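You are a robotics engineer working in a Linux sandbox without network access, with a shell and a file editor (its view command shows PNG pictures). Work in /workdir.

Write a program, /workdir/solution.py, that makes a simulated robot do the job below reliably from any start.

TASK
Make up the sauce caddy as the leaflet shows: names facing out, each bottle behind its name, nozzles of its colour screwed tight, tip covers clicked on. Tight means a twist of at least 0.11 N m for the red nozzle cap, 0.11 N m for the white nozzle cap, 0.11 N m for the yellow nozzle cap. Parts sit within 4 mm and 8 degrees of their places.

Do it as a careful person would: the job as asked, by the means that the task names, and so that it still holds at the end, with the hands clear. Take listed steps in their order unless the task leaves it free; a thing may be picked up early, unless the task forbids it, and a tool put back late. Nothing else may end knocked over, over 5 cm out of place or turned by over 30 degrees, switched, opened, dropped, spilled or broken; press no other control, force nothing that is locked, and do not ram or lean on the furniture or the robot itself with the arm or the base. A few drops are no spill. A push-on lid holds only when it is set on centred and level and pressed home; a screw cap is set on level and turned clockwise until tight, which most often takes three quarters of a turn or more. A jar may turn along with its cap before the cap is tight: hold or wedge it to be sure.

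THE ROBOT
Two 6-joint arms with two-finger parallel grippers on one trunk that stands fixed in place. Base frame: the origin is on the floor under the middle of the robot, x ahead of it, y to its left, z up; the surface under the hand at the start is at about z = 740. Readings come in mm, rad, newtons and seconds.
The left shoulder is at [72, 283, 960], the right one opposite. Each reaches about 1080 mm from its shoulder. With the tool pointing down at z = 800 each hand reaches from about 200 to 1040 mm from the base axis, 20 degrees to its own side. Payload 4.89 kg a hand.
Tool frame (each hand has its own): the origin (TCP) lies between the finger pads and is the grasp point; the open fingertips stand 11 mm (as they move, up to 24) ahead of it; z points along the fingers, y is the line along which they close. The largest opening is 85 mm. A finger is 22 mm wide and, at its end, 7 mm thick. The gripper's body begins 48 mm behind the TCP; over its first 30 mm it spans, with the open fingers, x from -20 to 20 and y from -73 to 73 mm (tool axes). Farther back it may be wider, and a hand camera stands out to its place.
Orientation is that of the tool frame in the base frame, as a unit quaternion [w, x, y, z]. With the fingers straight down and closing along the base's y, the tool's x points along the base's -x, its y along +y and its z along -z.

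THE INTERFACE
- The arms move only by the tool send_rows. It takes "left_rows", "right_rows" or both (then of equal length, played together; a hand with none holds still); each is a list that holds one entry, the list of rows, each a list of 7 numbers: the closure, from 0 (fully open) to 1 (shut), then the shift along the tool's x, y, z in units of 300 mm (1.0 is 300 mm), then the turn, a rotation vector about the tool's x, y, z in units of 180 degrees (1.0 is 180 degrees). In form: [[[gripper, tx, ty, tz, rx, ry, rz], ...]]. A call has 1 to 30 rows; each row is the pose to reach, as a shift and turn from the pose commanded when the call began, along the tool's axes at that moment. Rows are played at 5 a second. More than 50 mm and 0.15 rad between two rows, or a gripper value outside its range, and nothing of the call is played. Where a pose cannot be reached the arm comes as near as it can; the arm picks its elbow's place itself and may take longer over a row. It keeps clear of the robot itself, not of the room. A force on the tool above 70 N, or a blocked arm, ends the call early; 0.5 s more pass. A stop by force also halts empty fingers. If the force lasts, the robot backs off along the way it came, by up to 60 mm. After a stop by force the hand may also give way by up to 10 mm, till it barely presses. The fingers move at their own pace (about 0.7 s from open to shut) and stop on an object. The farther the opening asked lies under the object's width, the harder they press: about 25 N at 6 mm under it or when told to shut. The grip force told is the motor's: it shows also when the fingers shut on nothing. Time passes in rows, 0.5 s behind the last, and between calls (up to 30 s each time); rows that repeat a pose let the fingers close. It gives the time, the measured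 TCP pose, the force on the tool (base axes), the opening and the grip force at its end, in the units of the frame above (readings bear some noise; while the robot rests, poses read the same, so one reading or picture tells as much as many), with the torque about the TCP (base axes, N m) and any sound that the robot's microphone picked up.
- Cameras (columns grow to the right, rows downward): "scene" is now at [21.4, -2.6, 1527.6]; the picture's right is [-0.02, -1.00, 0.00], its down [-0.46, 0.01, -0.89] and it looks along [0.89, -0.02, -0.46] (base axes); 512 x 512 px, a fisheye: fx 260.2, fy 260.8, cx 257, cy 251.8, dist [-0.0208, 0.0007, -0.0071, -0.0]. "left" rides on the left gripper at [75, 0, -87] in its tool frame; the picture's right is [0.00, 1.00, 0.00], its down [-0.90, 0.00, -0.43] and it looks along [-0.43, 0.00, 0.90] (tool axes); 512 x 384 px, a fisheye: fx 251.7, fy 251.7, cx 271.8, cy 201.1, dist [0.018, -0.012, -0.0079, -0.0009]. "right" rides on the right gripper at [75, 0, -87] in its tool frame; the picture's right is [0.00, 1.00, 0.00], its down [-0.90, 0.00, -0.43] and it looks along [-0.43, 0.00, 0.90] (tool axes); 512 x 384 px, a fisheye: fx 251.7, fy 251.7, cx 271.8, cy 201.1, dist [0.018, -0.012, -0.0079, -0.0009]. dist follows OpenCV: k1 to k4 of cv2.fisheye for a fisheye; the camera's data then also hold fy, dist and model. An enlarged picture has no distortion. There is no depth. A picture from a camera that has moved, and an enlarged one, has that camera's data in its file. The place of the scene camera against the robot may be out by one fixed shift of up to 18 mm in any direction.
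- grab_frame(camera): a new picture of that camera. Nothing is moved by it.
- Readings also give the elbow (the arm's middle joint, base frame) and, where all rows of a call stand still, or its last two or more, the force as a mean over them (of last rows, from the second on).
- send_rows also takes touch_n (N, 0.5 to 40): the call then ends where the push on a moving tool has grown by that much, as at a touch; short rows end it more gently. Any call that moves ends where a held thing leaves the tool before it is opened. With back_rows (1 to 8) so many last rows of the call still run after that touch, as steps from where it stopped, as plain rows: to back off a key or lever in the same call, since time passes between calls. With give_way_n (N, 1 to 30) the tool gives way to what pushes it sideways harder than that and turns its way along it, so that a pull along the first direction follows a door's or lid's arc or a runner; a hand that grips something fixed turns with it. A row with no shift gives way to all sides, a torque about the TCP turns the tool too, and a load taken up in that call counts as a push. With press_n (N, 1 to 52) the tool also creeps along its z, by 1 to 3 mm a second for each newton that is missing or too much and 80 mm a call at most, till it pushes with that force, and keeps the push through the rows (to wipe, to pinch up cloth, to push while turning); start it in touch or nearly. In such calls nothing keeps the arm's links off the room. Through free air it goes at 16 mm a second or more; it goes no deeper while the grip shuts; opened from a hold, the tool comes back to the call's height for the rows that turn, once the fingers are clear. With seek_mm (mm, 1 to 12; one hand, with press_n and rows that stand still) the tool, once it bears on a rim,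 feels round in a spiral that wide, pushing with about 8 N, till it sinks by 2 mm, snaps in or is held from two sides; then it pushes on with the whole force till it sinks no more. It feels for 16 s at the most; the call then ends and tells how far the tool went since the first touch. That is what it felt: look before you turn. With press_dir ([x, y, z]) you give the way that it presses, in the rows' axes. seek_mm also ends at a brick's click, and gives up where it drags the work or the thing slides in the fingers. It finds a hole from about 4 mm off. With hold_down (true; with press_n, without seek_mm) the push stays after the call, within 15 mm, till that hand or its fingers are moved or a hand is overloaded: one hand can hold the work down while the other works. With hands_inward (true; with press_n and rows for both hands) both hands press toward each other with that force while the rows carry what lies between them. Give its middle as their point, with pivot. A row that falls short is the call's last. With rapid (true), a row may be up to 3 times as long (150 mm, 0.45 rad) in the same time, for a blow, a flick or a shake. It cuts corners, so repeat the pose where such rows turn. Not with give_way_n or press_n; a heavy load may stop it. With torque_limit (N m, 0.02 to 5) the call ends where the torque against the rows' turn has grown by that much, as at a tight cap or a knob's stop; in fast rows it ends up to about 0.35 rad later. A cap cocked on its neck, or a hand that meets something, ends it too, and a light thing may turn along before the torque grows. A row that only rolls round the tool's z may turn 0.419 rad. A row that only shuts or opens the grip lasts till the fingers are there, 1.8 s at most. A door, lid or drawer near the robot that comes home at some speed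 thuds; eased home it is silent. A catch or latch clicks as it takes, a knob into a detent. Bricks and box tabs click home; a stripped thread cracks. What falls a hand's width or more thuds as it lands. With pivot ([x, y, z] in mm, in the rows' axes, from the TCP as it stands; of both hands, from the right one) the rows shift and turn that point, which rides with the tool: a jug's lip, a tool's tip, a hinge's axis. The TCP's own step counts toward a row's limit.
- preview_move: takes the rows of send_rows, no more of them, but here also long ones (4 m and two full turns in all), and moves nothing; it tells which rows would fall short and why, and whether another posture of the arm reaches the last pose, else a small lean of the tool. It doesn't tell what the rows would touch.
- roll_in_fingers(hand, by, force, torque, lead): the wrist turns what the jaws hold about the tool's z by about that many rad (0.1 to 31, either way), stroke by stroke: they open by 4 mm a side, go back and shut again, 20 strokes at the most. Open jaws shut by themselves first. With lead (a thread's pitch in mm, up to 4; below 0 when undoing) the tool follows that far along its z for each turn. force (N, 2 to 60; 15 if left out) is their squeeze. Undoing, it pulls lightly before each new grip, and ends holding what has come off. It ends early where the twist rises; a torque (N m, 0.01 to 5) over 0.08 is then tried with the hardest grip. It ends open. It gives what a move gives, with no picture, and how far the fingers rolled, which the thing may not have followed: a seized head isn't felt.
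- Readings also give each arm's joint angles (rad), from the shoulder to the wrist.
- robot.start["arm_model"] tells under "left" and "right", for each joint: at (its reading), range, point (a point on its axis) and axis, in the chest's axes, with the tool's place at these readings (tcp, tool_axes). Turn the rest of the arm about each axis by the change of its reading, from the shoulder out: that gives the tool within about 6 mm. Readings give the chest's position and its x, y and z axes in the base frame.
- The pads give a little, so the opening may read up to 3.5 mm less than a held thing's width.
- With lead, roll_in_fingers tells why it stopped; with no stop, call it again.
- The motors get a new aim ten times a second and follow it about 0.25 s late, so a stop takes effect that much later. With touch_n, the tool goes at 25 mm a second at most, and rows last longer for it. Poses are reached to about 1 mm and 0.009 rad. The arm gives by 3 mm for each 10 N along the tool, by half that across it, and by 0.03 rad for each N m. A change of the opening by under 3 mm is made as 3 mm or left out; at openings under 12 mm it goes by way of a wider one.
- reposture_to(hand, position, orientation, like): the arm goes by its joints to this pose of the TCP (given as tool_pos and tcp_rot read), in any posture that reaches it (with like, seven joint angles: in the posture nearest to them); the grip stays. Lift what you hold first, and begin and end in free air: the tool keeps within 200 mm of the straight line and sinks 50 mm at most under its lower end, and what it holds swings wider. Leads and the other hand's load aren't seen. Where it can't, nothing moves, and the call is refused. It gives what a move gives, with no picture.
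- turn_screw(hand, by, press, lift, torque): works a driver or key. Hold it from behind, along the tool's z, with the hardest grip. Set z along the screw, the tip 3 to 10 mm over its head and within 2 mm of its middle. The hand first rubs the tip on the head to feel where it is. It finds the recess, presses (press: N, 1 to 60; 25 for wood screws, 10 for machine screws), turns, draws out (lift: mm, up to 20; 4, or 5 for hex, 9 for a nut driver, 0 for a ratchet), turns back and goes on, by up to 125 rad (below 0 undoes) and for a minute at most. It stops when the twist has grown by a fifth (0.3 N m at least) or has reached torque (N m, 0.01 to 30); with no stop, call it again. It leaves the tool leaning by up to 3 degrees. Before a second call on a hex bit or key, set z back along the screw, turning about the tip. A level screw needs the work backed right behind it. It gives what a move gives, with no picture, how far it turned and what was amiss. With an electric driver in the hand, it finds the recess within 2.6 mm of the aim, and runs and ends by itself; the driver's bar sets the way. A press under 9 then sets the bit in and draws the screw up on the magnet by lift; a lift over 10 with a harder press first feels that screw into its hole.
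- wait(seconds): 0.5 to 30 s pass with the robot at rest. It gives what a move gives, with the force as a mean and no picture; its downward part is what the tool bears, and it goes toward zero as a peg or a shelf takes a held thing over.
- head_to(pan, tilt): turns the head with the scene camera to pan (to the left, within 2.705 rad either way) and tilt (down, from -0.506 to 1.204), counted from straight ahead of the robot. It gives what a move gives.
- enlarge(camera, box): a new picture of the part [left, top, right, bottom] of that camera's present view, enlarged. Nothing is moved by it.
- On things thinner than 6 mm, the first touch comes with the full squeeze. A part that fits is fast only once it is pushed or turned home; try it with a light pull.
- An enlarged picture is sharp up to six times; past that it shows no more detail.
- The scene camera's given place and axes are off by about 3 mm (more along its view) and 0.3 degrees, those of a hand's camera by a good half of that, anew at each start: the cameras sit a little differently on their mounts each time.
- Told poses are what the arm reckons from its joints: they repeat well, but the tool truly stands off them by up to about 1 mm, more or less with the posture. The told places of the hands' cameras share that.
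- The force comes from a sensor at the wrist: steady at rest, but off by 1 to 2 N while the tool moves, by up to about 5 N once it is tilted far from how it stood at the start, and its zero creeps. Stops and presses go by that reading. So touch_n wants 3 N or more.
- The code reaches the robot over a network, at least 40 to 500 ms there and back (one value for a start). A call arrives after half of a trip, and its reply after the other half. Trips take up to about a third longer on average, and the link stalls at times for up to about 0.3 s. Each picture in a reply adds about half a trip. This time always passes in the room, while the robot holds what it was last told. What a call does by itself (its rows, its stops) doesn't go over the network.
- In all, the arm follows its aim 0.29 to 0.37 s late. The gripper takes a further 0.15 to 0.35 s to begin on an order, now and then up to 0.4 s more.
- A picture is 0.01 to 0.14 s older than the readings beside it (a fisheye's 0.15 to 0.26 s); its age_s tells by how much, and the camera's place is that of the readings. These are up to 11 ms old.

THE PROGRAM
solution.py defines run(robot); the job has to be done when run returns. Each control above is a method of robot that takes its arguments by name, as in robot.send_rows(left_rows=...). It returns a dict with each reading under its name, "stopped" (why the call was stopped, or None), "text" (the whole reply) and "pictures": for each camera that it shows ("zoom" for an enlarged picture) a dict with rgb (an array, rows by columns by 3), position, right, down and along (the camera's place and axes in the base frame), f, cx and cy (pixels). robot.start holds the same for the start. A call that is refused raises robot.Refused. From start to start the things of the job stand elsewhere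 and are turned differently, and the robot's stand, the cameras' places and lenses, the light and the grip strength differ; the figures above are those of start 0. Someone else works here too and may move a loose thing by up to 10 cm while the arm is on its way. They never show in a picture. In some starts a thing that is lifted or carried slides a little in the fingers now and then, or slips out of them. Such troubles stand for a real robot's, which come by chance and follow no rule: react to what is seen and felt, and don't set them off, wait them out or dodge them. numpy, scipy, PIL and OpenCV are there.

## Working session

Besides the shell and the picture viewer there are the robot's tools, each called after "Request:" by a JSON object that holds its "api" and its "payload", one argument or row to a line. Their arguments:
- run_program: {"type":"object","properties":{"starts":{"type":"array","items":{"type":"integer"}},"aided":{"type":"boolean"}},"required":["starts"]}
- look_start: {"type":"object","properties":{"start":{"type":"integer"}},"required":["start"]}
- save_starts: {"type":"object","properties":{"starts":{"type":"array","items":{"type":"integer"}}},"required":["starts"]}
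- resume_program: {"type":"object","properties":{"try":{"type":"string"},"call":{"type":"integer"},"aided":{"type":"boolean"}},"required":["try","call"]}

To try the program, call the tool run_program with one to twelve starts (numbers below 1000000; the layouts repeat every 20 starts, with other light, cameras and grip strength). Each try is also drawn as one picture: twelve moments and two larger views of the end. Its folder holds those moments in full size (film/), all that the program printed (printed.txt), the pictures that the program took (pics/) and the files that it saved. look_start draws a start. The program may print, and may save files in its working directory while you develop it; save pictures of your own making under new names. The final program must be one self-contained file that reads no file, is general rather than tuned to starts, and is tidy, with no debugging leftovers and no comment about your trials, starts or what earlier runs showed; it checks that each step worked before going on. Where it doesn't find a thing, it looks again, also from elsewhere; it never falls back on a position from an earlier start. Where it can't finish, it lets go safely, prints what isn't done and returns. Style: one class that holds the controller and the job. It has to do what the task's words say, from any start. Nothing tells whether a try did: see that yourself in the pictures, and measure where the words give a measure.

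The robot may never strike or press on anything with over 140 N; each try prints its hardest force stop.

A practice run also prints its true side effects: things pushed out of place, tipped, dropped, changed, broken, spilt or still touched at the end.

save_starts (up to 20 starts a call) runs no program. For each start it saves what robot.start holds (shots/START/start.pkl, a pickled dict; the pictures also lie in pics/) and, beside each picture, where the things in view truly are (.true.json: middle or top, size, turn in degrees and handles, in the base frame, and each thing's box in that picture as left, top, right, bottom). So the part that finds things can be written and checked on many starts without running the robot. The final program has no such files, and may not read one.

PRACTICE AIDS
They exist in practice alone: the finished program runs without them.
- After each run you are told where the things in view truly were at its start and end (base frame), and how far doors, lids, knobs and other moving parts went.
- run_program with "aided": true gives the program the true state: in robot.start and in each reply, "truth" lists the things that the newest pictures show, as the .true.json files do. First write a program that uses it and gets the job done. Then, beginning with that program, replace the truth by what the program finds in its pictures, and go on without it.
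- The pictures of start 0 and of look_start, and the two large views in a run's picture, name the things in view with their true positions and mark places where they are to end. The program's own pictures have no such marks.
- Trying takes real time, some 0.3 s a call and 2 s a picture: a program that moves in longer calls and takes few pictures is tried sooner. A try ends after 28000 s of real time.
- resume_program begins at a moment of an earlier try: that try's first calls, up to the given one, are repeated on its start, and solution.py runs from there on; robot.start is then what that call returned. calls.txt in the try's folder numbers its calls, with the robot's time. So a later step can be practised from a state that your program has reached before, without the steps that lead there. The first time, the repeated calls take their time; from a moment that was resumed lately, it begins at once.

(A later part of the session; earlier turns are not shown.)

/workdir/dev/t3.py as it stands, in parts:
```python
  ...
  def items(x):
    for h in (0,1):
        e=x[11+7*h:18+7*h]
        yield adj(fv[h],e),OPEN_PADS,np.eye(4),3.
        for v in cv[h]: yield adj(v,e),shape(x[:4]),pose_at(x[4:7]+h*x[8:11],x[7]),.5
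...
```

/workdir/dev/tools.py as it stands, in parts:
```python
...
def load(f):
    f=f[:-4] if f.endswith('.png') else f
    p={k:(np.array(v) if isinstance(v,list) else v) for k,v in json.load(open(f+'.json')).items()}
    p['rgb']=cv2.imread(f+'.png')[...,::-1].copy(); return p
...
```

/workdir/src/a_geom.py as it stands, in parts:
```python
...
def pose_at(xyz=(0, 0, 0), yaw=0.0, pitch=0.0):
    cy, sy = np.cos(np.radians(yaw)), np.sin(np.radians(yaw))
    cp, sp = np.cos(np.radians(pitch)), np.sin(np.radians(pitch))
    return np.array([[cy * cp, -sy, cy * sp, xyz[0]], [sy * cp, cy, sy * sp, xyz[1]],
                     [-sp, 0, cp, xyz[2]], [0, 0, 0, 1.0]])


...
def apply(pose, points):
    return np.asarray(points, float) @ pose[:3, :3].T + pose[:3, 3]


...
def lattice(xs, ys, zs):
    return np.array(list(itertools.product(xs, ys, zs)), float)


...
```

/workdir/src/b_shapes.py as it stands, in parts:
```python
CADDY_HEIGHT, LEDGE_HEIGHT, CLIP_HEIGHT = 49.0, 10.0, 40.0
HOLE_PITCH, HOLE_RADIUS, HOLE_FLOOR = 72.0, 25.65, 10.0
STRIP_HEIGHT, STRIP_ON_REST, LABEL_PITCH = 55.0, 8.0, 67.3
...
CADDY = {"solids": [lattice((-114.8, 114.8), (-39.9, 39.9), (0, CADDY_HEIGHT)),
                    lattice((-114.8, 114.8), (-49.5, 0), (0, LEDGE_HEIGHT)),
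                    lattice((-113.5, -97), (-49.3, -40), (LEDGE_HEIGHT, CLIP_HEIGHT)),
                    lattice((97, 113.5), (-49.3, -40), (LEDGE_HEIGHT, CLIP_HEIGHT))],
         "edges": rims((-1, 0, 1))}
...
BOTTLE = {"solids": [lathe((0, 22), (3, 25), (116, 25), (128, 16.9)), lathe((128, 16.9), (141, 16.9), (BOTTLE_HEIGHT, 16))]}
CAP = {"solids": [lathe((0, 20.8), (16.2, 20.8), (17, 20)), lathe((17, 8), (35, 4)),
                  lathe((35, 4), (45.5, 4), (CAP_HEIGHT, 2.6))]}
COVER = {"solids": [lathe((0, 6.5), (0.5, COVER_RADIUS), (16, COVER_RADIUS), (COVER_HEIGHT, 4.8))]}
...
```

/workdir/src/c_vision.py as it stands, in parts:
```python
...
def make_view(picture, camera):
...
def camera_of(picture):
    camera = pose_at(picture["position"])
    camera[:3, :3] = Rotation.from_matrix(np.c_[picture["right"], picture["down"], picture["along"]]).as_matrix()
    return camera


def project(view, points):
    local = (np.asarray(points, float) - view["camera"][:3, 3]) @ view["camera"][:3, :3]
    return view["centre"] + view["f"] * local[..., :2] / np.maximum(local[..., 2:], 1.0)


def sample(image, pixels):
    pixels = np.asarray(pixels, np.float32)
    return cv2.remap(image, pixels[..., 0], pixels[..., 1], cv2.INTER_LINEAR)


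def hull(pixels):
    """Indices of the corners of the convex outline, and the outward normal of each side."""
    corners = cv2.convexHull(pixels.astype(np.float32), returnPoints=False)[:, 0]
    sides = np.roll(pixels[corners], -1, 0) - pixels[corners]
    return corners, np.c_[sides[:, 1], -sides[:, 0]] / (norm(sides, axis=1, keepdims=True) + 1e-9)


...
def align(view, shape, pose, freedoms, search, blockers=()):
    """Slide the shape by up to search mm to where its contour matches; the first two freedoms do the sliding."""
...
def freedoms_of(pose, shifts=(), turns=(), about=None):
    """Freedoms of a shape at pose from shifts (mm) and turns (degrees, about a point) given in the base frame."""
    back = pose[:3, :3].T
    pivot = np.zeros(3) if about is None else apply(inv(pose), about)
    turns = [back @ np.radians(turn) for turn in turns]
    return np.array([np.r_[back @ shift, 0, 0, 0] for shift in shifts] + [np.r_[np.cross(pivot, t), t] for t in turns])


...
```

```bash
cd /workdir; cat dev/x1.py dev/x2.py dev/x3.py; cat dev/vt.py dev/tools.py; cat summ.py; ls runs
```

```text
def run(robot):
    b=B(robot)
    b.go('left',tool_at([450,650,1120])); b.go('right',tool_at([450,-650,1120])); robot.head_to(pan=0,tilt=.75)
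    for h in HANDS: b.cal(h)
    h='left'; a=b.T['sauce caddy']['yaw']
    C=pose_at(b.foot('sauce caddy'),a)@pose_at((0,5,0))
    Bo=pose_at(b.foot('red sauce bottle'))
    b.go(h,tool_at(Bo[:3,3]+[0,0,200]))
    Bo=b.fit(h,BOTTLE,Bo,75,(0,0,100))
    b.go(h,tool_at(Bo[:3,3]+[0,0,105]),step=20,fine=1); b.say('at',h)
    b.grip(h,0); b.say('grip',h)
    H=inv(b.tool(h))@Bo
    b.by(h,[0,0,170],step=20); b.say('lift',h)
    hole=apply(C,(-72,0,49))
    b.go(h,tool_at(hole+[0,0,225],a+90),step=25)
    b.go(h,tool_at(hole+[0,0,135],a+90),step=25,fine=1)
    Bo=b.fit(h,BOTTLE,b.tool(h)@H,75,(0,0,70),shifts=(X,Y,2*UP),turns=(X,Y),about=b.tool(h)[:3,3],search=0)
    H=inv(b.tool(h))@Bo
    C=b.fit(h,{'solids':[],'edges':rims([-1,0])},C,75,(-40,0,49),turns=(UP,),bl=[apply(Bo,c) for c in BOTTLE['solids']],v=b.v,search=0)
    hole=apply(C,(-72,0,49))
    b.by(h,hole+[0,0,4]-Bo[:3,3],step=10,fine=2); b.say('over',h)
    b.by(h,[0,0,-50],step=4,touch_n=5); b.say('in',h)
    b.upd(robot.wait(seconds=.5)); b.say('wait',h); print((b.tool(h)@H)[:3,3])
    b.scene(hole+[0,0,100],60)
    b.grip(h,70); b.by(h,[0,0,150]); b.go(h,tool_at([450,650,1120]))
    h='right'
    K=pose_at(b.foot('red nozzle cap'))
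    b.go(h,tool_at(K[:3,3]+[0,0,250])); b.go(h,tool_at(K[:3,3]+[0,0,90]))
    K=b.fit(h,CAP,K,35,(0,0,20))
    b.go(h,tool_at(K[:3,3]+[0,0,24]),step=20,fine=1); b.grip(h,0); b.say('cap',h)
    H=inv(b.tool(h))@K
    b.by(h,[0,0,260],step=25)
    b.fit(h,CAP,b.tool(h)@H,35,(0,0,20),shifts=(X,Y,2*UP),turns=(X,Y),about=b.tool(h)[:3,3],search=0); print((b.tool(h)@H)[:3,3])
    b.go(h,tool_at(hole+[0,0,230],120),step=25)
    b.go(h,tool_at(hole+[0,0,175],120),step=25,fine=1)
    Bo=pose_at(hole-[0,0,39])
    Bo=b.fit(h,BOTTLE,Bo,55,(0,0,120),shifts=(X,Y,3*UP),search=0,bl=[apply(b.tool(h)@H,c) for c in CAP['solids']])
    b.by(h,apply(Bo,(0,0,146))-(b.tool(h)@H)[:3,3],step=10,fine=2); b.say('over',h)
    b.by(h,[0,0,-22],step=2,touch_n=4); b.say('on',h); print((b.tool(h)@H)[:3,3])
    b.scene(hole+[0,0,130],42)
def run(robot):
    b=B(robot); h='right'; b.g[h]=1
    def tr(): return [(b.T[n]['centre'],b.T[n]['yaw']) for n in ('red sauce bottle','red nozzle cap') if n in b.T]
    def s2(t):
        r=b.st; extra=[l for l in r['text'].split('\n') if not l.startswith(('left_','right_','chest','head','time_s')) and 'joints allow' not in l]
        print(t,r[h+'_tool_pos'][2],'%.0f'%yaw_of(b.tool(h)),r[h+'_contact_force'],r[h+'_ft_torque'][2],tr(),*extra)
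    b.upd(robot.grab_frame(camera='scene'))
    for i in range(9):
        b.rows(h,[np.r_[0,0,0,0,0,np.radians(30*min(j,3)/3)] for j in range(1,6)],press_n=6); s2(i)
    for k in range(2):
        b.grip(h,52); s2('open')
        b.rows(h,[np.r_[0,0,0,0,0,np.radians(-270*j/14)] for j in range(1,15)]); b.grip(h,0); s2('shut')
        for i in range(9):
            b.rows(h,[np.r_[0,0,0,0,0,np.radians(30*min(j,3)/3)] for j in range(1,6)],press_n=6 if k==0 else 6+3*i,torque_limit=.3); s2(i)
            if b.st['stopped']: return
def run(robot):
    b=B(robot); h='right'; b.g[h]=1
    def tr(): return [(b.T[n]['centre'],b.T[n]['yaw']) for n in ('red sauce bottle','red nozzle cap') if n in b.T]
    def s2(t):
        r=b.st; extra=[l[:90] for l in r['text'].split('\n') if not l.startswith(('left_','right_','chest','head','time_s')) and 'joints allow' not in l]
        print(t,r[h+'_tool_pos'][2],'%.1f'%yaw_of(b.tool(h)),r[h+'_contact_force'],r[h+'_ft_torque'][2],r['left_ft_torque'][2],b.T['red sauce bottle']['yaw'],b.T['red nozzle cap']['yaw'],*extra)
    b.upd(robot.grab_frame(camera='scene'))
    P=np.array([637.3,70.8,838.]); 
    def H(d): return tool_at(P,-4,60)@pose_at((0,0,-d))@pose_at(yaw=180)
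    G=lambda d:tool_at(P,-4,60)@pose_at((0,0,-d))
    b.go('left',tool_at([400,300,1050],0,30)); b.say('a','left')
    b.go('left',tool_at([400,300,1050],0,30)@pose_at(yaw=90)); b.go('left',tool_at([400,300,1050],0,30)@pose_at(yaw=170)); b.say('a','left')
    P=np.array([637.3,70.8,838.]); H=lambda d:tool_at(P,-94,60)@pose_at((0,0,-d))@pose_at(yaw=180)
    b.go('left',shifted(H(120),[0,0,120])); b.say('b','left')
    b.go('left',H(120)); b.go('left',H(-5),step=15,fine=1); b.say('c','left')
    b.grip('left',0); b.say('held','left')
    b.scene(P+[0,0,100],60)
    b.upd(robot.grab_frame(camera='scene'))
    b.rows(h,[np.r_[0,0,.75*j/8,0,0,np.radians(90*j/8)] for j in range(1,9)]); s2('pre')
    for i in range(26):
        b.rows(h,[np.r_[0,0,.05,0,0,np.radians(6)]]*4); s2(i)
        if b.st['stopped']: return
import sys,glob,pickle; sys.path.insert(0,'/workdir/dev')
import numpy as np
from tools import load,save
np.set_printoptions(precision=2,suppress=True,linewidth=170)
for _f in sorted(glob.glob('/workdir/src/[a-d]_*.py')): exec(compile(open(_f).read(),_f,'exec'))
NOM=pose_at((75,0,-87),0,-25.5)@pose_at(yaw=90)
def draw(view,items,gain=1.2):
    im=np.clip(view['rgb']*gain,0,255).astype(np.uint8).copy()
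    for it in items:
        for u,v in contour(view,*it)[1]: im[int(round(v)),int(round(u))]=(0,255,255)
    return im
import json,cv2,numpy as np,sys
sys.path.insert(0,'/workdir/dev')
from lib0 import proj
def load(f):
    f=f[:-4] if f.endswith('.png') else f
    p={k:(np.array(v) if isinstance(v,list) else v) for k,v in json.load(open(f+'.json')).items()}
    p['rgb']=cv2.imread(f+'.png')[...,::-1].copy(); return p
def ortho(p,o,a,b,ra,rb,s,grid=10):
    A,Bb=np.meshgrid(np.arange(ra[0],ra[1],1/s),np.arange(rb[0],rb[1],1/s))
    P=np.array(o)+A[...,None]*np.array(a)+Bb[...,None]*np.array(b)
    uv=proj(p,P.reshape(-1,3)).reshape(*A.shape,2).astype(np.float32)
    im=cv2.remap(p['rgb'],uv[...,0],uv[...,1],cv2.INTER_CUBIC)
    if grid:
        for x in range(int(np.ceil(ra[0]/grid))*grid,int(ra[1]),grid):
            X=int((x-ra[0])*s); im[::4,X]=(0,255,255); cv2.putText(im,str(x),(X+1,10),0,.33,(0,255,255),1)
        for y in range(int(np.ceil(rb[0]/grid))*grid,int(rb[1]),grid):
            Y=int((y-rb[0])*s); im[Y,::4]=(0,255,255); cv2.putText(im,str(y),(1,Y+10),0,.33,(0,255,255),1)
    return im
def ray(p,uv):
    uv=np.atleast_2d(np.array(uv,float))
    x=(uv[:,0]-p['cx'])/p['f']; y=(uv[:,1]-p['cy'])/p.get('fy',p['f'])
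    if 'dist' in p:
        td=np.hypot(x,y); th=td.copy(); k=p['dist']
        for _ in range(10): th=td/(1+k[0]*th**2+k[1]*th**4+k[2]*th**6+k[3]*th**8)
        s=np.sin(th)/np.maximum(td,1e-9); d=np.stack([x*s,y*s,np.cos(th)],-1)
    else: d=np.stack([x,y,np.ones_like(x)],-1)
    d=d@np.array([p['right'],p['down'],p['along']]); return d/np.linalg.norm(d,axis=1,keepdims=True)
def hit(p,uv,o,n):
    d=ray(p,uv); t=((np.array(o)-p['position'])@np.array(n))/(d@np.array(n)); return p['position']+d*t[:,None]
def save(f,im): cv2.imwrite(f,im[...,::-1])
import json,pickle,numpy as np
for i in range(20):
    T={}
    for c in ['scene','left','right']:
        for t in json.load(open(f'shots/{i}/pics/000_{c}.true.json'))['things']: T[t['name']]=t
    s=pickle.load(open(f'shots/{i}/start.pkl','rb'))
    print('==',i,'L',s['left_tool_pos'],'R',s['right_tool_pos'],'head',s['head pan, tilt'],'chest',s['chest position'], s['pictures']['scene']['position'])
    print('  '+'; '.join(f"{n.replace(' sauce','').replace('nozzle ','').replace(' cover','')} {[int(x) for x in t['centre']]} y{int(t['yaw'])}"+(f" t{t['tilt']}" if t['tilt'] else '') for n,t in T.items()))
    print('  sizes',{n.split()[-1]:[int(x) for x in t['size']] for n,t in T.items()}, 'table',T['sauce caddy']['foot_top_z'][0])
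002_start3
003_start3
004_start3
005_start0
005_start1
005_start2
005_start3
005_start4
005_start5
005_start6
005_start7
005_start8
005_start9
006_start10
006_start11
006_start12
006_start13
006_start14
006_start15
006_start16
006_start17
006_start18
006_start19
007_start3
008_start3
009_start3
```

```bash
cd /workdir; python summ.py | grep -v sizes | cut -c1-520; python summ.py | grep sizes | head -3
```

```text
== 0 L [702.0, 341.9, 1010.1] R [677.3, -300.8, 1063.9] head [-0.024, 0.476] chest [-0.1, 0.1, 960.0] [  21.4   -2.6 1527.6]
  sauce caddy [645, 13, 764] y104; name strip [761, -265, 775] y-90; red bottle [534, 394, 811] y9; white bottle [514, 145, 811] y-60; yellow bottle [606, 227, 811] y-88; red cap [828, -220, 763] y165; red tip [619, -336, 747] y-99 t90; white cap [468, -283, 763] y70; white tip [607, -186, 749] y-63; yellow cap [627, -444, 763] y-140; yellow tip [566, -264, 747] y87 t90; drying rest [761, -265, 753] y-90; leaflet [987, -292, 873] y-95
== 1 L [545.3, 132.0, 1021.0] R [519.6, -375.5, 1039.5] head [-0.106, 0.798] chest [0.1, -0.0, 960.1] [   6.7   -9.9 1495.1]
  sauce caddy [721, -146, 764] y92; name strip [800, -347, 775] y-91; red bottle [819, 242, 811] y-141; white bottle [768, 103, 811] y-53; yellow bottle [593, 173, 811] y-60; red cap [591, -145, 763] y180; red tip [752, -536, 747] y-21 t90; white cap [634, -374, 763] y-48; white tip [656, -296, 747] y-125 t90; yellow cap [567, -19, 763] y118; yellow tip [723, -430, 747] y-113 t90; drying rest [800, -347, 753] y-91
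== 2 L [648.2, 258.8, 1005.3] R [603.1, -311.8, 1034.7] head [0.236, 0.785] chest [0.1, -0.0, 959.8] [   5.5   21.9 1496.3]
  sauce caddy [622, -74, 764] y-80; name strip [759, -326, 775] y-96; red bottle [500, 344, 811] y36; white bottle [750, 102, 811] y7; yellow bottle [598, 277, 811] y-111; red cap [483, -236, 763] y-45; red tip [733, -472, 747] y21 t90; white cap [742, -113, 763] y4; white tip [767, -195, 747] y-139 t90; yellow cap [597, -310, 763] y-98; yellow tip [675, -293, 749] y-107; drying rest [759, -326, 753] y-96; leaflet [943, -405, 873] y-85
== 3 L [585.5, 185.2, 1088.3] R [698.9, -369.8, 1027.6] head [0.328, 0.637] chest [0.2, -0.1, 959.9] [  10.3   32.7 1510.9]
  sauce caddy [626, -2, 764] y-94; name strip [711, -317, 775] y-89; red bottle [606, 443, 811] y31; white bottle [477, 114, 811] y0; yellow bottle [744, 308, 811] y-96; red cap [439, -397, 763] y-45; red tip [522, -376, 747] y-63 t90; white cap [437, -7, 763] y31; white tip [572, -194, 747] y-54 t90; yellow cap [783, -191, 763] y135; yellow tip [651, -276, 747] y-96 t90; drying rest [711, -317, 753] y-89; leaflet [985, -181, 873] y-90
== 4 L [596.1, 207.6, 1062.6] R [729.5, -344.9, 998.3] head [-0.031, 0.745] chest [-0.1, -0.3, 960.0] [  10.3   -3.  1500.2]
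  sauce caddy [714, -58, 764] y-87; name strip [736, -371, 775] y-90; red bottle [851, 410, 811] y-135; white bottle [640, 137, 811] y-71; yellow bottle [884, 156, 811] y-135; red cap [892, -304, 763] y47; red tip [674, -502, 747] y-42 t90; white cap [904, -119, 763] y74; white tip [801, -170, 747] y60 t90; yellow cap [620, -295, 763] y81; yellow tip [832, -324, 747] y84 t90; drying rest [736, -371, 753] y-90; leaflet [1082, -261, 873] y-90
== 5 L [595.2, 112.0, 1033.6] R [641.4, -461.5, 1096.5] head [0.026, 0.426] chest [0.0, -0.0, 960.1] [  22.7    2.8 1533.2]
  sauce caddy [807, -92, 764] y-87; name strip [898, -371, 775] y-90; red bottle [676, 278, 811] y172; white bottle [911, 27, 811] y-118; yellow bottle [665, 183, 811] y150; red cap [649, -260, 763] y-97; red tip [781, -476, 749] y-69; white cap [609, -496, 763] y159; white tip [738, -245, 747] y-4 t90; yellow cap [923, -92, 763] y77; yellow tip [824, -406, 747] y173 t90; drying rest [898, -371, 753] y-90
== 6 L [582.3, 293.3, 1038.3] R [585.3, -197.8, 1043.1] head [0.0, 0.934] chest [0.2, -0.0, 960.0] [-1.600e+00 -1.000e-01  1.483e+03]
  sauce caddy [718, 106, 764] y-85; name strip [894, -154, 775] y-103; red bottle [758, 480, 811] y-167; white bottle [663, 277, 811] y135; yellow bottle [858, 295, 811] y-65; red cap [720, -93, 763] y-58; red tip [808, -194, 747] y44 t90; white cap [742, -241, 763] y-45; white tip [816, -97, 747] y22 t90; yellow cap [926, 156, 763] y164; yellow tip [715, -178, 747] y160 t90; drying rest [894, -154, 753] y-103
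== 7 L [664.6, 300.8, 1097.3] R [540.6, -148.4, 1009.1] head [0.166, 0.813] chest [0.2, -0.1, 960.1] [   5.1   15.3 1493.7]
  sauce caddy [653, 103, 764] y-97; name strip [799, -62, 775] y-85; red bottle [763, 458, 811] y132; white bottle [562, 329, 811] y-100; yellow bottle [687, 344, 811] y-22; red cap [478, 101, 763] y-67; red tip [763, -263, 747] y-74 t90; white cap [625, -144, 763] y-100; white tip [555, 48, 747] y147 t90; yellow cap [565, -74, 763] y-131; yellow tip [599, -208, 749] y-110; drying rest [799, -62, 753] y-85
== 8 L [513.8, 223.7, 1098.5] R [541.8, -142.1, 1013.5] head [0.164, 0.798] chest [0.0, -0.0, 960.0] [   6.    15.3 1495.1]
  sauce caddy [778, 88, 764] y7; name strip [866, -183, 775] y-96; red bottle [654, 495, 811] y-96; white bottle [857, 248, 811] y-89; yellow bottle [689, 350, 811] y-119; red cap [671, -36, 763] y174; red tip [820, -353, 747] y77 t90; white cap [619, -234, 763] y15; white tip [806, -87, 749] y-117; yellow cap [530, -190, 763] y-101; yellow tip [764, -103, 747] y136 t90; drying rest [866, -183, 753] y-96
== 9 L [713.4, 285.2, 1016.3] R [577.3, -211.9, 1036.4] head [0.005, 0.782] chest [-0.1, -0.0, 960.2] [8.3000e+00 6.0000e-01 1.4966e+03]
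  sauce caddy [659, 18, 764] y-121; name strip [822, -205, 775] y-85; red bottle [602, 495, 811] y10; white bottle [759, 274, 811] y-117; yellow bottle [596, 255, 811] y2; red cap [526, -172, 763] y42; red tip [709, -397, 747] y97 t90; white cap [617, -226, 763] y82; white tip [696, -172, 747] y-35 t90; yellow cap [838, 21, 763] y-66; yellow tip [761, -266, 747] y9 t90; drying rest [822, -205, 753] y-85
== 10 L [699.0, 299.9, 1044.2] R [526.8, -331.8, 1054.3] head [-0.178, 0.838] chest [-0.0, -0.1, 960.1] [   3.5  -16.1 1491.6]
  sauce caddy [750, -56, 764] y-89; name strip [855, -340, 775] y-95; red bottle [849, 347, 811] y91; white bottle [844, 22, 811] y-101; yellow bottle [699, 162, 811] y-98; red cap [692, -549, 763] y85; red tip [656, -338, 747] y-6 t90; white cap [882, -185, 763] y131; white tip [792, -219, 747] y-104 t90; yellow cap [682, -262, 763] y1; yellow tip [719, -325, 747] y-145 t90
== 11 L [546.2, 125.6, 1100.1] R [498.4, -415.7, 1058.6] head [-0.023, 0.796] chest [-0.2, -0.2, 960.0] [   7.4   -2.2 1495.4]
  sauce caddy [727, -127, 764] y-114; name strip [859, -420, 775] y-109; red bottle [664, 314, 811] y93; white bottle [808, 66, 811] y30; yellow bottle [725, 114, 811] y-94; red cap [564, -379, 763] y-113; red tip [782, -554, 747] y-75 t90; white cap [747, -365, 763] y71; white tip [746, -285, 749] y-111; yellow cap [720, -480, 763] y-36; yellow tip [788, -487, 747] y59 t90
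== 12 L [708.9, 385.9, 1000.1] R [604.6, -233.4, 1000.7] head [0.012, 0.771] chest [0.0, -0.2, 959.9] [8.8000e+00 1.1000e+00 1.4977e+03]
  sauce caddy [620, 47, 764] y175; name strip [849, -284, 775] y-105; red bottle [641, 469, 811] y85; white bottle [644, 168, 811] y78; yellow bottle [770, 343, 811] y-118; red cap [522, -153, 763] y-167; red tip [745, -367, 747] y-29 t90; white cap [662, -412, 763] y-31; white tip [703, -160, 747] y147 t90; yellow cap [581, -232, 763] y94; yellow tip [627, -290, 749] y-85; drying rest [849, -284, 753] y-105
== 13 L [528.2, 187.6, 1102.5] R [709.9, -365.6, 1018.9] head [-0.126, 0.759] chest [-0.1, 0.0, 960.0] [   8.8  -12.  1498.8]
  sauce caddy [632, -62, 764] y-100; name strip [799, -290, 775] y-79; red bottle [650, 358, 811] y-100; white bottle [625, 132, 811] y-90; yellow bottle [660, 223, 811] y-60; red cap [778, -91, 763] y16; red tip [647, -314, 747] y156 t90; white cap [602, -487, 763] y5; white tip [689, -211, 749] y-115; yellow cap [625, -225, 763] y-20; yellow tip [780, -422, 747] y-23 t90; drying rest [799, -290, 753] y-79; leaflet [989, -395, 873] y-92
== 14 L [542.3, 142.3, 1043.3] R [693.4, -404.5, 1018.1] head [0.089, 0.412] chest [-0.1, -0.1, 959.9] [  22.5    9.7 1534.7]
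  sauce caddy [767, -122, 764] y-163; name strip [924, -332, 775] y-86; red bottle [895, 263, 811] y-88; white bottle [769, 7, 811] y-52; yellow bottle [910, 150, 811] y-58; red cap [778, -562, 763] y-31; red tip [866, -517, 747] y-69 t90; white cap [772, -345, 763] y-169; white tip [848, -303, 747] y12 t90; yellow cap [780, -261, 763] y-155; yellow tip [864, -418, 749] y-75; drying rest [924, -332, 753] y-86; leaflet [1086, -443, 873] y-86
== 15 L [680.0, 226.9, 1014.6] R [579.0, -317.7, 1079.6] head [-0.241, 1.025] chest [0.0, 0.0, 959.9] [ -10.7  -18.4 1475.8]
  sauce caddy [628, -70, 764] y-89; name strip [764, -385, 775] y-86; red bottle [525, 203, 811] y-174; white bottle [728, 10, 811] y-111; yellow bottle [704, 202, 811] y148; red cap [556, -453, 763] y-99; red tip [596, -369, 747] y-168 t90; white cap [490, -225, 763] y20; white tip [707, -217, 747] y-33 t90; yellow cap [502, -104, 763] y-177; yellow tip [576, -290, 749] y-119; drying rest [764, -385, 753] y-86
== 16 L [664.1, 287.6, 1015.5] R [536.2, -164.0, 1095.9] head [0.11, 0.85] chest [-0.2, 0.2, 960.0] [   3.5    9.9 1490.3]
  sauce caddy [482, 72, 764] y5; name strip [718, -182, 775] y-93; red bottle [478, 400, 811] y76; white bottle [667, 75, 811] y57; yellow bottle [655, 263, 811] y-79; red cap [554, -186, 763] y-4; red tip [644, -341, 747] y-90 t90; white cap [552, -416, 763] y114; white tip [679, -58, 749] y-96; yellow cap [436, 172, 763] y46; yellow tip [510, -114, 747] y-2 t90; drying rest [718, -182, 753] y-93; leaflet [899, -198, 873] y-86
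== 17 L [527.6, 189.8, 994.3] R [497.2, -258.7, 1082.2] head [-0.122, 0.745] chest [-0.0, -0.1, 960.0] [   9.5  -11.8 1500.2]
  sauce caddy [822, -70, 764] y-84; name strip [909, -346, 775] y-87; red bottle [895, 293, 811] y-98; white bottle [810, 169, 811] y-177; yellow bottle [905, 181, 811] y-125; red cap [985, -148, 763] y147; red tip [811, -415, 747] y130 t90; white cap [635, -167, 763] y-58; white tip [817, -266, 747] y-103 t90; yellow cap [720, -181, 763] y157; yellow tip [720, -234, 749] y-55
== 18 L [578.0, 178.4, 1018.9] R [607.3, -243.6, 1023.0] head [0.201, 0.829] chest [-0.2, 0.1, 960.0] [   3.6   18.3 1492.3]
  sauce caddy [803, -12, 764] y-94; name strip [907, -275, 775] y-93; red bottle [662, 324, 811] y-1; white bottle [726, 162, 811] y2; yellow bottle [713, 245, 811] y115; red cap [649, -247, 763] y128; red tip [820, -377, 747] y-142 t90; white cap [768, -310, 763] y-45; white tip [783, -195, 747] y-70 t90; yellow cap [947, 99, 763] y-27; yellow tip [840, -212, 747] y-50 t90; drying rest [907, -275, 753] y-93
== 19 L [618.9, 200.7, 1000.6] R [547.0, -283.7, 1016.4] head [-0.103, 0.857] chest [-0.1, -0.1, 960.0] [   3.2   -9.3 1489.8]
  sauce caddy [635, -12, 764] y-15; name strip [771, -288, 775] y-98; red bottle [674, 415, 811] y8; white bottle [667, 141, 811] y-125; yellow bottle [768, 196, 811] y-87; red cap [553, -414, 763] y-12; red tip [610, -308, 749] y-66; white cap [690, -470, 763] y173; white tip [698, -138, 747] y-32 t90; yellow cap [841, -146, 763] y95; yellow tip [705, -284, 747] y62 t90; drying rest [771, -288, 753] y-98
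  sizes {'caddy': [230, 90, 49], 'strip': [208, 4, 55], 'bottle': [50, 50, 142], 'cap': [42, 42, 47], 'cover': [14, 14, 19], 'rest': [130, 50, 26], 'leaflet': [420, 193, 265]} table 740.0
  sizes {'caddy': [230, 90, 49], 'strip': [208, 4, 55], 'bottle': [50, 50, 142], 'cap': [42, 42, 47], 'cover': [14, 14, 19], 'rest': [130, 50, 26]} table 740.0
  sizes {'caddy': [230, 90, 49], 'strip': [208, 4, 55], 'bottle': [50, 50, 142], 'cap': [42, 42, 47], 'cover': [14, 14, 19], 'rest': [130, 50, 26], 'leaflet': [420, 193, 265]} table 740.0
```

View /workdir/start0/pics/000_scene.png

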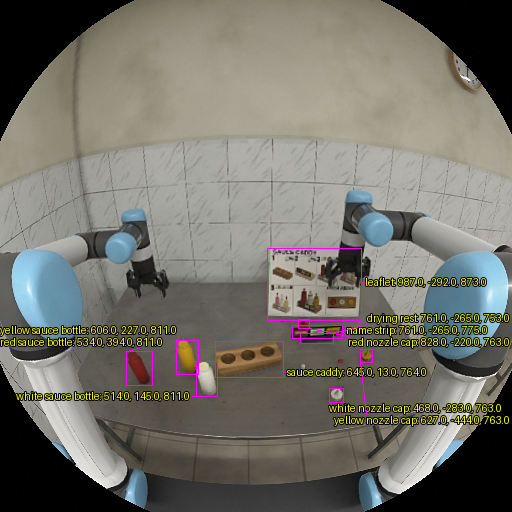

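```bash
cd /workdir; ls runs/005_start0/pics; cat mont.py; python mont.py v/m.png 4 400 $(for s in 0 4 8; do ls runs/005_start$s/pics/*zoom*.png | head -2; done) $(for s in 11 14 17; do ls runs/006_start$s/pics/*zoom*.png | head -2; done)
```

```text
000_left.json
000_left.png
000_right.json
000_right.png
000_scene.json
000_scene.png
005_scene.json
005_scene.png
006_zoom.json
006_zoom.png
007_zoom.json
007_zoom.png
008_zoom.json
008_zoom.png
010_zoom.json
010_zoom.png
import sys,cv2,numpy as np,os
out=sys.argv[1]; cols=int(sys.argv[2]); sz=int(sys.argv[3]); fs=sys.argv[4:]
ims=[]
for f in fs:
    im=cv2.imread(f); h,w=im.shape[:2]; s=sz/max(h,w)
    im=cv2.resize(im,(round(w*s),round(h*s)),interpolation=cv2.INTER_AREA if s<1 else cv2.INTER_CUBIC)
    cv2.putText(im,os.path.basename(f)[:-4],(3,13),0,0.45,(255,255,0),1)
    ims.append(im)
H=max(i.shape[0] for i in ims); W=max(i.shape[1] for i in ims)
ims=[cv2.copyMakeBorder(i,0,H-i.shape[0],0,W-i.shape[1],cv2.BORDER_CONSTANT) for i in ims]
while len(ims)%cols: ims.append(ims[0]*0)
cv2.imwrite(out,np.vstack([np.hstack(ims[i:i+cols]) for i in range(0,len(ims),cols)]))
```

View /workdir/v/m.png

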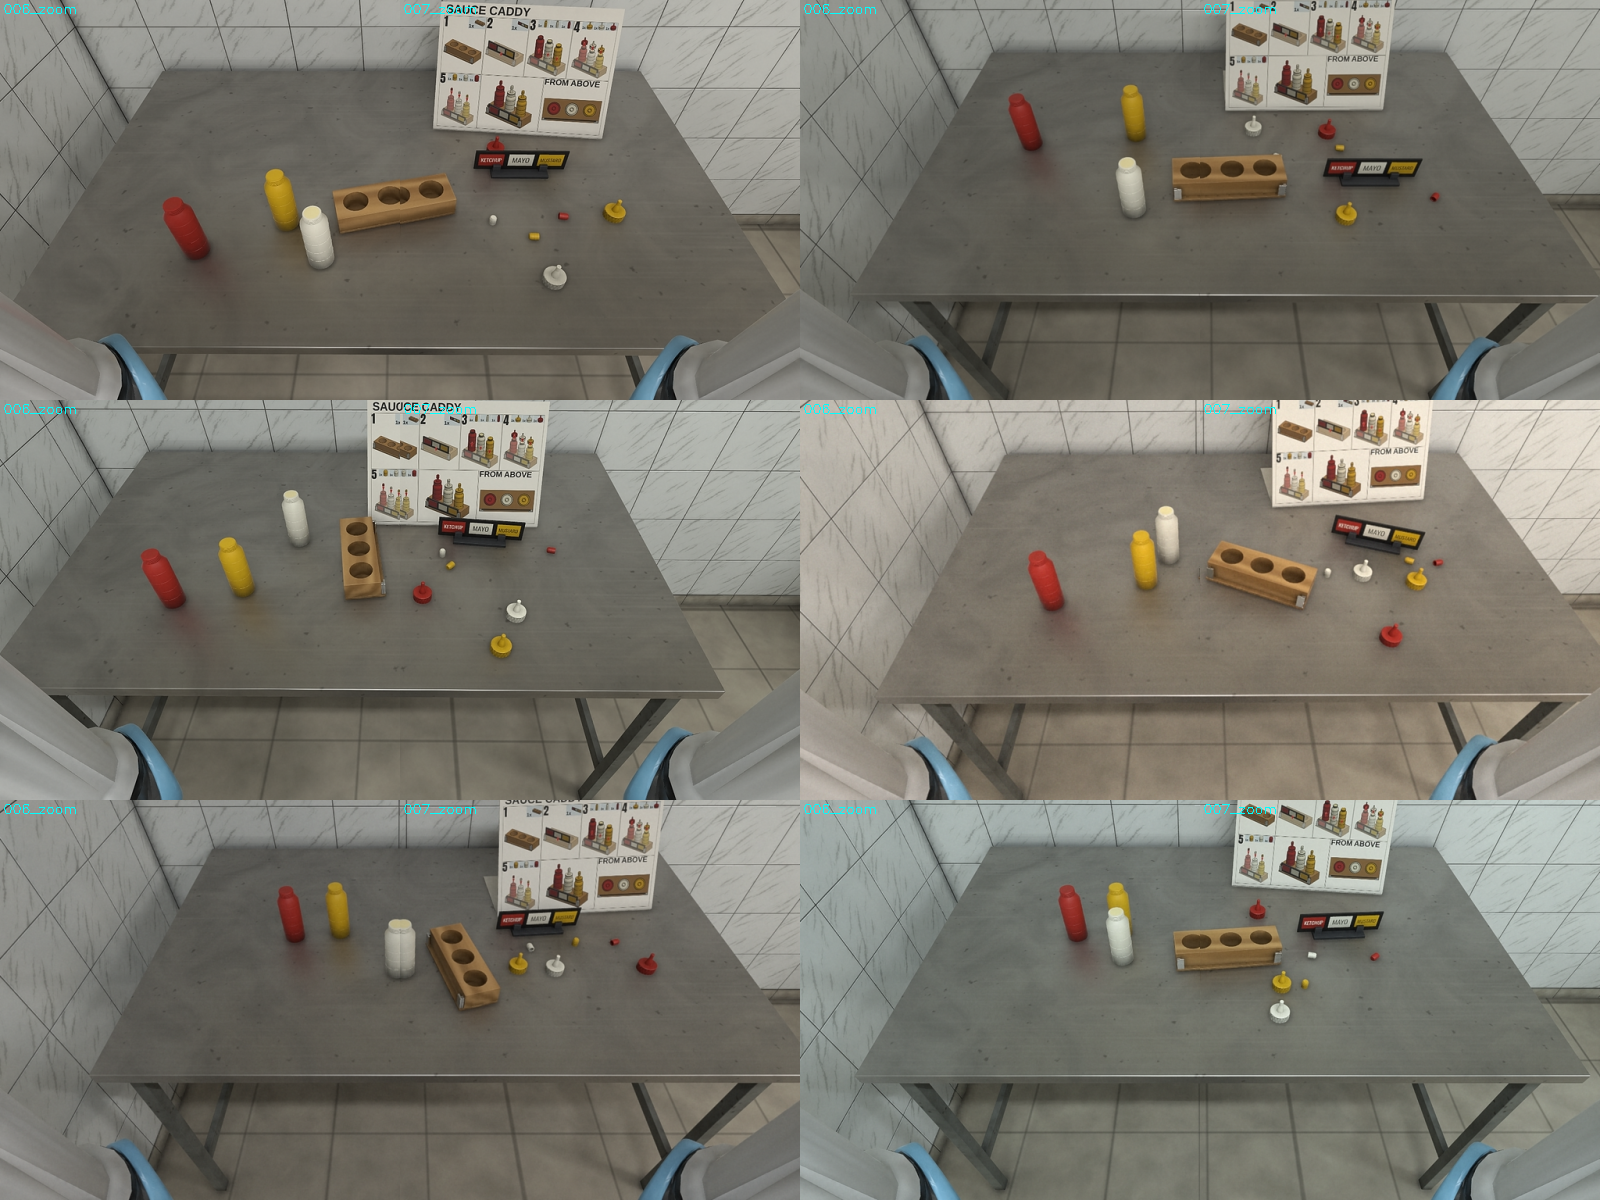

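```bash
cd /workdir; python - <<'E'
import pickle,numpy as np
s=pickle.load(open('shots/0/start.pkl','rb'))
for h in ('left','right'):
    m=s['arm_model'][h]
    print(h,{k:v for k,v in m.items() if k!='joints'})
    for j in m['joints']: print('  ',j)
print(s['text'][-600:])
L=pickle.load(open('runs/009_start3/log.pkl','rb'))
print(len(L)); print(L[-1][2]['text'])
print([t for t in L[-1][2]['truth'] if 'strip' in t['name']])
E
tail -30 runs/009_start3/printed.txt | cut -c1-170
```

```text
left {'at': [-0.08779, 0.37263, 0.0, 1.46608, 1.83888, 1.57062, -0.08779], 'range': [[-2.96706, 2.96706], [-1.65806, 1.95477], [0.0, 0.0], [0.03491, 2.86234], [-1.15192, 4.76475], [-2.96706, 2.96706], [-3.05433, 3.05433]], 'point': [[60.0, 420.0, 0.0], [72.1, 282.5, 0.0], [72.1, 282.5, 0.0], [214.7, 426.6, 395.8], [591.3, 459.8, 292.1], [602.4, 333.3, 292.1], [702.1, 342.0, 192.1]], 'axis': [[0.0, 0.0, -1.0], [-0.0878, 0.9961, 0.0], [0.0, 0.0, 0.0], [-0.0878, 0.9961, 0.0], [0.0878, -0.9961, 0.0], [0.9961, 0.0878, 0.0002], [-0.0002, 0.0002, 1.0]], 'slides': [False, False, False, False, False, False, False], 'tcp': [702.1, 342.0, 50.1], 'tool_axes': [[-1.0, -0.0001, -0.0002], [-0.0001, 1.0, -0.0002], [0.0002, -0.0002, -1.0]]}
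b 129.6 [405.7, 296.5, 1049.0] yaw -173.2 F [-0.8, -0.2, 0.2] T [-0.1, -0.08, 0.05] w 85.2 0.1 left hand out of reach, approached as far as the arm can: row 1 (row 1: joi
c 132.5 [411.3, 287.9, 1044.2] yaw -175.1 F [-1.2, -0.3, -0.1] T [-0.09, -0.16, 0.07] w 85.2 0.0 left hand out of reach, approached as far as the arm can: row 1 (row 1: j
held 134.8 [411.5, 287.7, 1044.4] yaw -175.2 F [-1.1, -0.3, 0.3] T [-0.1, -0.13, 0.06] w 0.0 15.6
pre 896.6 4.5 [-0.3, -1.2, 6.3] 0.02 0.06 22.0 140.0
0 896.6 -1.5 [-0.3, -0.5, 6.3] 0.02 0.08 22.0 134.0
1 896.5 -7.3 [-0.3, -1.4, 5.8] 0.01 0.07 22.0 128.0
2 896.5 -13.3 [-1.0, -0.8, 6.9] 0.03 0.07 22.0 122.0
3 896.4 -19.5 [-0.3, -0.8, 5.9] 0.03 0.05 22.0 116.0
4 896.4 -25.5 [-1.2, -1.1, 6.2] 0.05 0.07 22.0 110.0
5 896.3 -31.6 [-0.8, -1.1, 6.7] 0.04 0.06 22.0 104.0
6 896.3 -37.4 [-1.3, -0.8, 6.1] 0.02 0.04 22.0 98.0
7 896.2 -43.3 [-0.8, -0.5, 6.1] 0.06 0.04 21.0 92.0
8 896.2 -49.5 [-0.4, -0.8, 6.4] 0.08 0.05 18.0 86.0
9 896.2 -55.4 [-0.5, -0.9, 6.4] 0.03 0.05 12.0 80.0
10 896.2 -61.3 [1.3, -1.0, 8.2] 0.05 0.05 6.0 74.0
11 896.2 -67.3 [-1.2, -0.6, 8.5] 0.09 0.08 2.0 68.0
12 896.2 -73.4 [-1.6, -1.3, 8.4] 0.07 0.02 -3.0 62.0
13 896.2 -79.3 [-0.7, -0.7, 8.7] 0.08 0.06 -9.0 56.0
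14 896.2 -85.5 [-0.3, -0.5, 8.4] 0.06 0.05 -15.0 50.0
15 896.2 -91.5 [-0.6, -0.9, 8.6] 0.07 0.07 -21.0 44.0
16 896.2 -97.3 [-0.4, -2.1, 8.4] 0.09 0.07 -26.0 38.0
17 896.2 -103.2 [-0.2, -1.8, 8.0] 0.07 0.04 -32.0 32.0
18 896.2 -109.2 [-0.4, -0.7, 7.9] 0.06 0.06 -38.0 26.0
19 896.2 -115.6 [1.0, -0.4, 8.0] 0.02 0.04 -45.0 20.0
20 896.1 -121.3 [-0.7, -1.5, 11.1] 0.09 0.08 -50.0 14.0
21 896.1 -127.5 [0.6, -1.5, 10.2] 0.05 0.06 -57.0 8.0
22 896.1 -133.2 [-0.2, -0.2, 10.5] 0.06 0.06 -62.0 2.0
23 896.1 -139.5 [-1.3, -1.6, 9.9] 0.08 0.06 -67.0 -4.0
24 896.1 -145.3 [0.4, 0.0, 10.4] 0.04 0.07 -73.0 -10.0
25 896.1 -145.3 [-0.5, 0.6, 10.5] 0.01 0.05 -73.0 -10.0 right hand out of reach, approached as far as the arm can: row 1 (row 1: joint 6 at its enTraceback (most recent call last):
  File "<stdin>", line 6, in <module>
KeyError: 'joints'
```

```bash
cd /workdir; sed -i 's/HOLE_PITCH, HOLE_RADIUS, HOLE_FLOOR = 72.0, 25.65, 10.0/HOLE_PITCH, HOLE_RADIUS, HOLE_FLOOR = 72.0, 25.65, 9.0/' src/b_shapes.py
cat > dev/sv.py <<'E'
from vt import *
import json
def truth(s):
    d='runs/00%d_start%d'%(5 if s<10 else 6,s)
    L=pickle.load(open(d+'/log.pkl','rb')); T={}
    for c in ['scene','left','right']:
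        for t in json.load(open(f'shots/{s}/pics/000_{c}.true.json'))['things']: T[t['name']]=t
    for n,k,r in L:
        for t in r.get('truth') or []: T[t['name']]=t
    return d,T
def short(n): return {'sauce caddy':'caddy','name strip':'strip','drying rest':'rest'}.get(n) or n.replace(' sauce','').replace(' nozzle','').replace(' tip','')
def tpose(t):
    n=short(t['name']); c=np.array(t['centre'],float); k=n.split()[-1]; h=t['size'][2]
    if k=='cover' and t['tilt']>45: return pose_at(c,t['yaw'],90)@pose_at((0,0,-9.5))
    P=pose_at(c-[0,0,h/2],t['yaw'])
    return P@pose_at((0,{'caddy':5,'leaflet':-96.5}.get(k,0),0))
def tiles(d): return [load(d+'/pics/00%d_zoom'%i) for i in (6,7)]
E
python - <<'E'
import sys; sys.path.insert(0,'dev')
from sv import *
SH=dict(caddy=CADDY,bottle=BOTTLE,cap=CAP,cover=COVER)
acc={}
for s in range(20):
    d,T=truth(s)
    for p in tiles(d):
        v=make_view(p,camera_of(p)); rgb=v['rgb']
        g=project(v,lattice(np.arange(560,1000,10),np.arange(-500,500,10),(740,))); g=g[((g>0)&(g<511)).all(1)]
        tab=np.median(sample(rgb,g[None])[0],0); n=rgb/tab
        acc.setdefault('table',[]).append(sample(n,g[None])[0])
        acc.setdefault('tabrgb',[]).append(tab[None])
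        for t in T.values():
            nm=short(t['name']); k=nm.split()[-1]
            if k not in SH: continue
            P=tpose(t); fr=freedoms_of(P,5*np.eye(3)[:2])
            c=project(v,P[:3,3])
            if not ((c>25)&(c<490)).all(): continue
            P,_=align(v,SH[k],P,fr,22)
            m=np.zeros((512,512),np.uint8); px=project(v,apply(P,SH[k]['solids'][0])); cv2.fillConvexPoly(m,np.round(px[hull(px)[0]]).astype(np.int32),1)
            m=cv2.erode(m,np.ones((3,3)))
            acc.setdefault(nm,[]).append(n[m>0])
for k,a in acc.items():
    a=np.vstack(a); 
    f=np.c_[a.mean(1),a[:,1]/a[:,0],a[:,2]/a[:,0]]
    print(k.ljust(14),*[np.percentile(f[:,i],[5,25,50,75,95]) for i in range(3)])
E
```

```text
table          [0.57 0.94 1.   1.04 1.5 ] [0.77 0.98 1.   1.02 1.03] [0.4  0.97 1.01 1.03 1.08]
tabrgb         [ 79.54  89.98  95.68 100.87 109.97] [0.88 0.93 0.96 0.98 1.01] [0.73 0.81 0.85 0.89 0.93]
red bottle     [0.41 0.56 0.65 0.73 0.82] [0.28 0.3  0.32 0.35 0.49] [0.24 0.26 0.29 0.32 0.47]
white bottle   [1.11 1.56 1.79 1.94 2.08] [0.99 1.01 1.01 1.02 1.03] [0.91 1.   1.01 1.03 1.05]
yellow bottle  [0.66 0.95 1.08 1.18 1.33] [0.8  0.81 0.82 0.83 0.87] [0.14 0.17 0.19 0.24 0.51]
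red cap        [0.36 0.49 0.61 0.69 0.77] [0.26 0.3  0.32 0.36 0.49] [0.22 0.27 0.3  0.34 0.47]
red cover      [0.33 0.54 0.69 0.8  0.9 ] [0.3  0.36 0.4  0.44 0.6 ] [0.27 0.33 0.38 0.44 0.59]
white cap      [1.03 1.43 1.66 1.83 1.99] [1.01 1.02 1.03 1.03 1.04] [1.   1.02 1.04 1.05 1.08]
white cover    [0.8  1.27 1.66 1.91 2.14] [0.82 1.01 1.02 1.03 1.04] [0.37 1.02 1.04 1.06 1.09]
yellow cap     [0.62 0.82 1.01 1.1  1.2 ] [0.79 0.81 0.83 0.84 0.86] [0.12 0.17 0.2  0.25 0.37]
yellow cover   [0.63 0.84 1.06 1.21 1.32] [0.81 0.83 0.85 0.86 0.88] [0.2  0.25 0.31 0.37 0.48]
caddy          [0.43 0.67 0.86 1.13 1.26] [0.73 0.76 0.78 0.81 0.84] [0.41 0.48 0.53 0.57 0.63]
```

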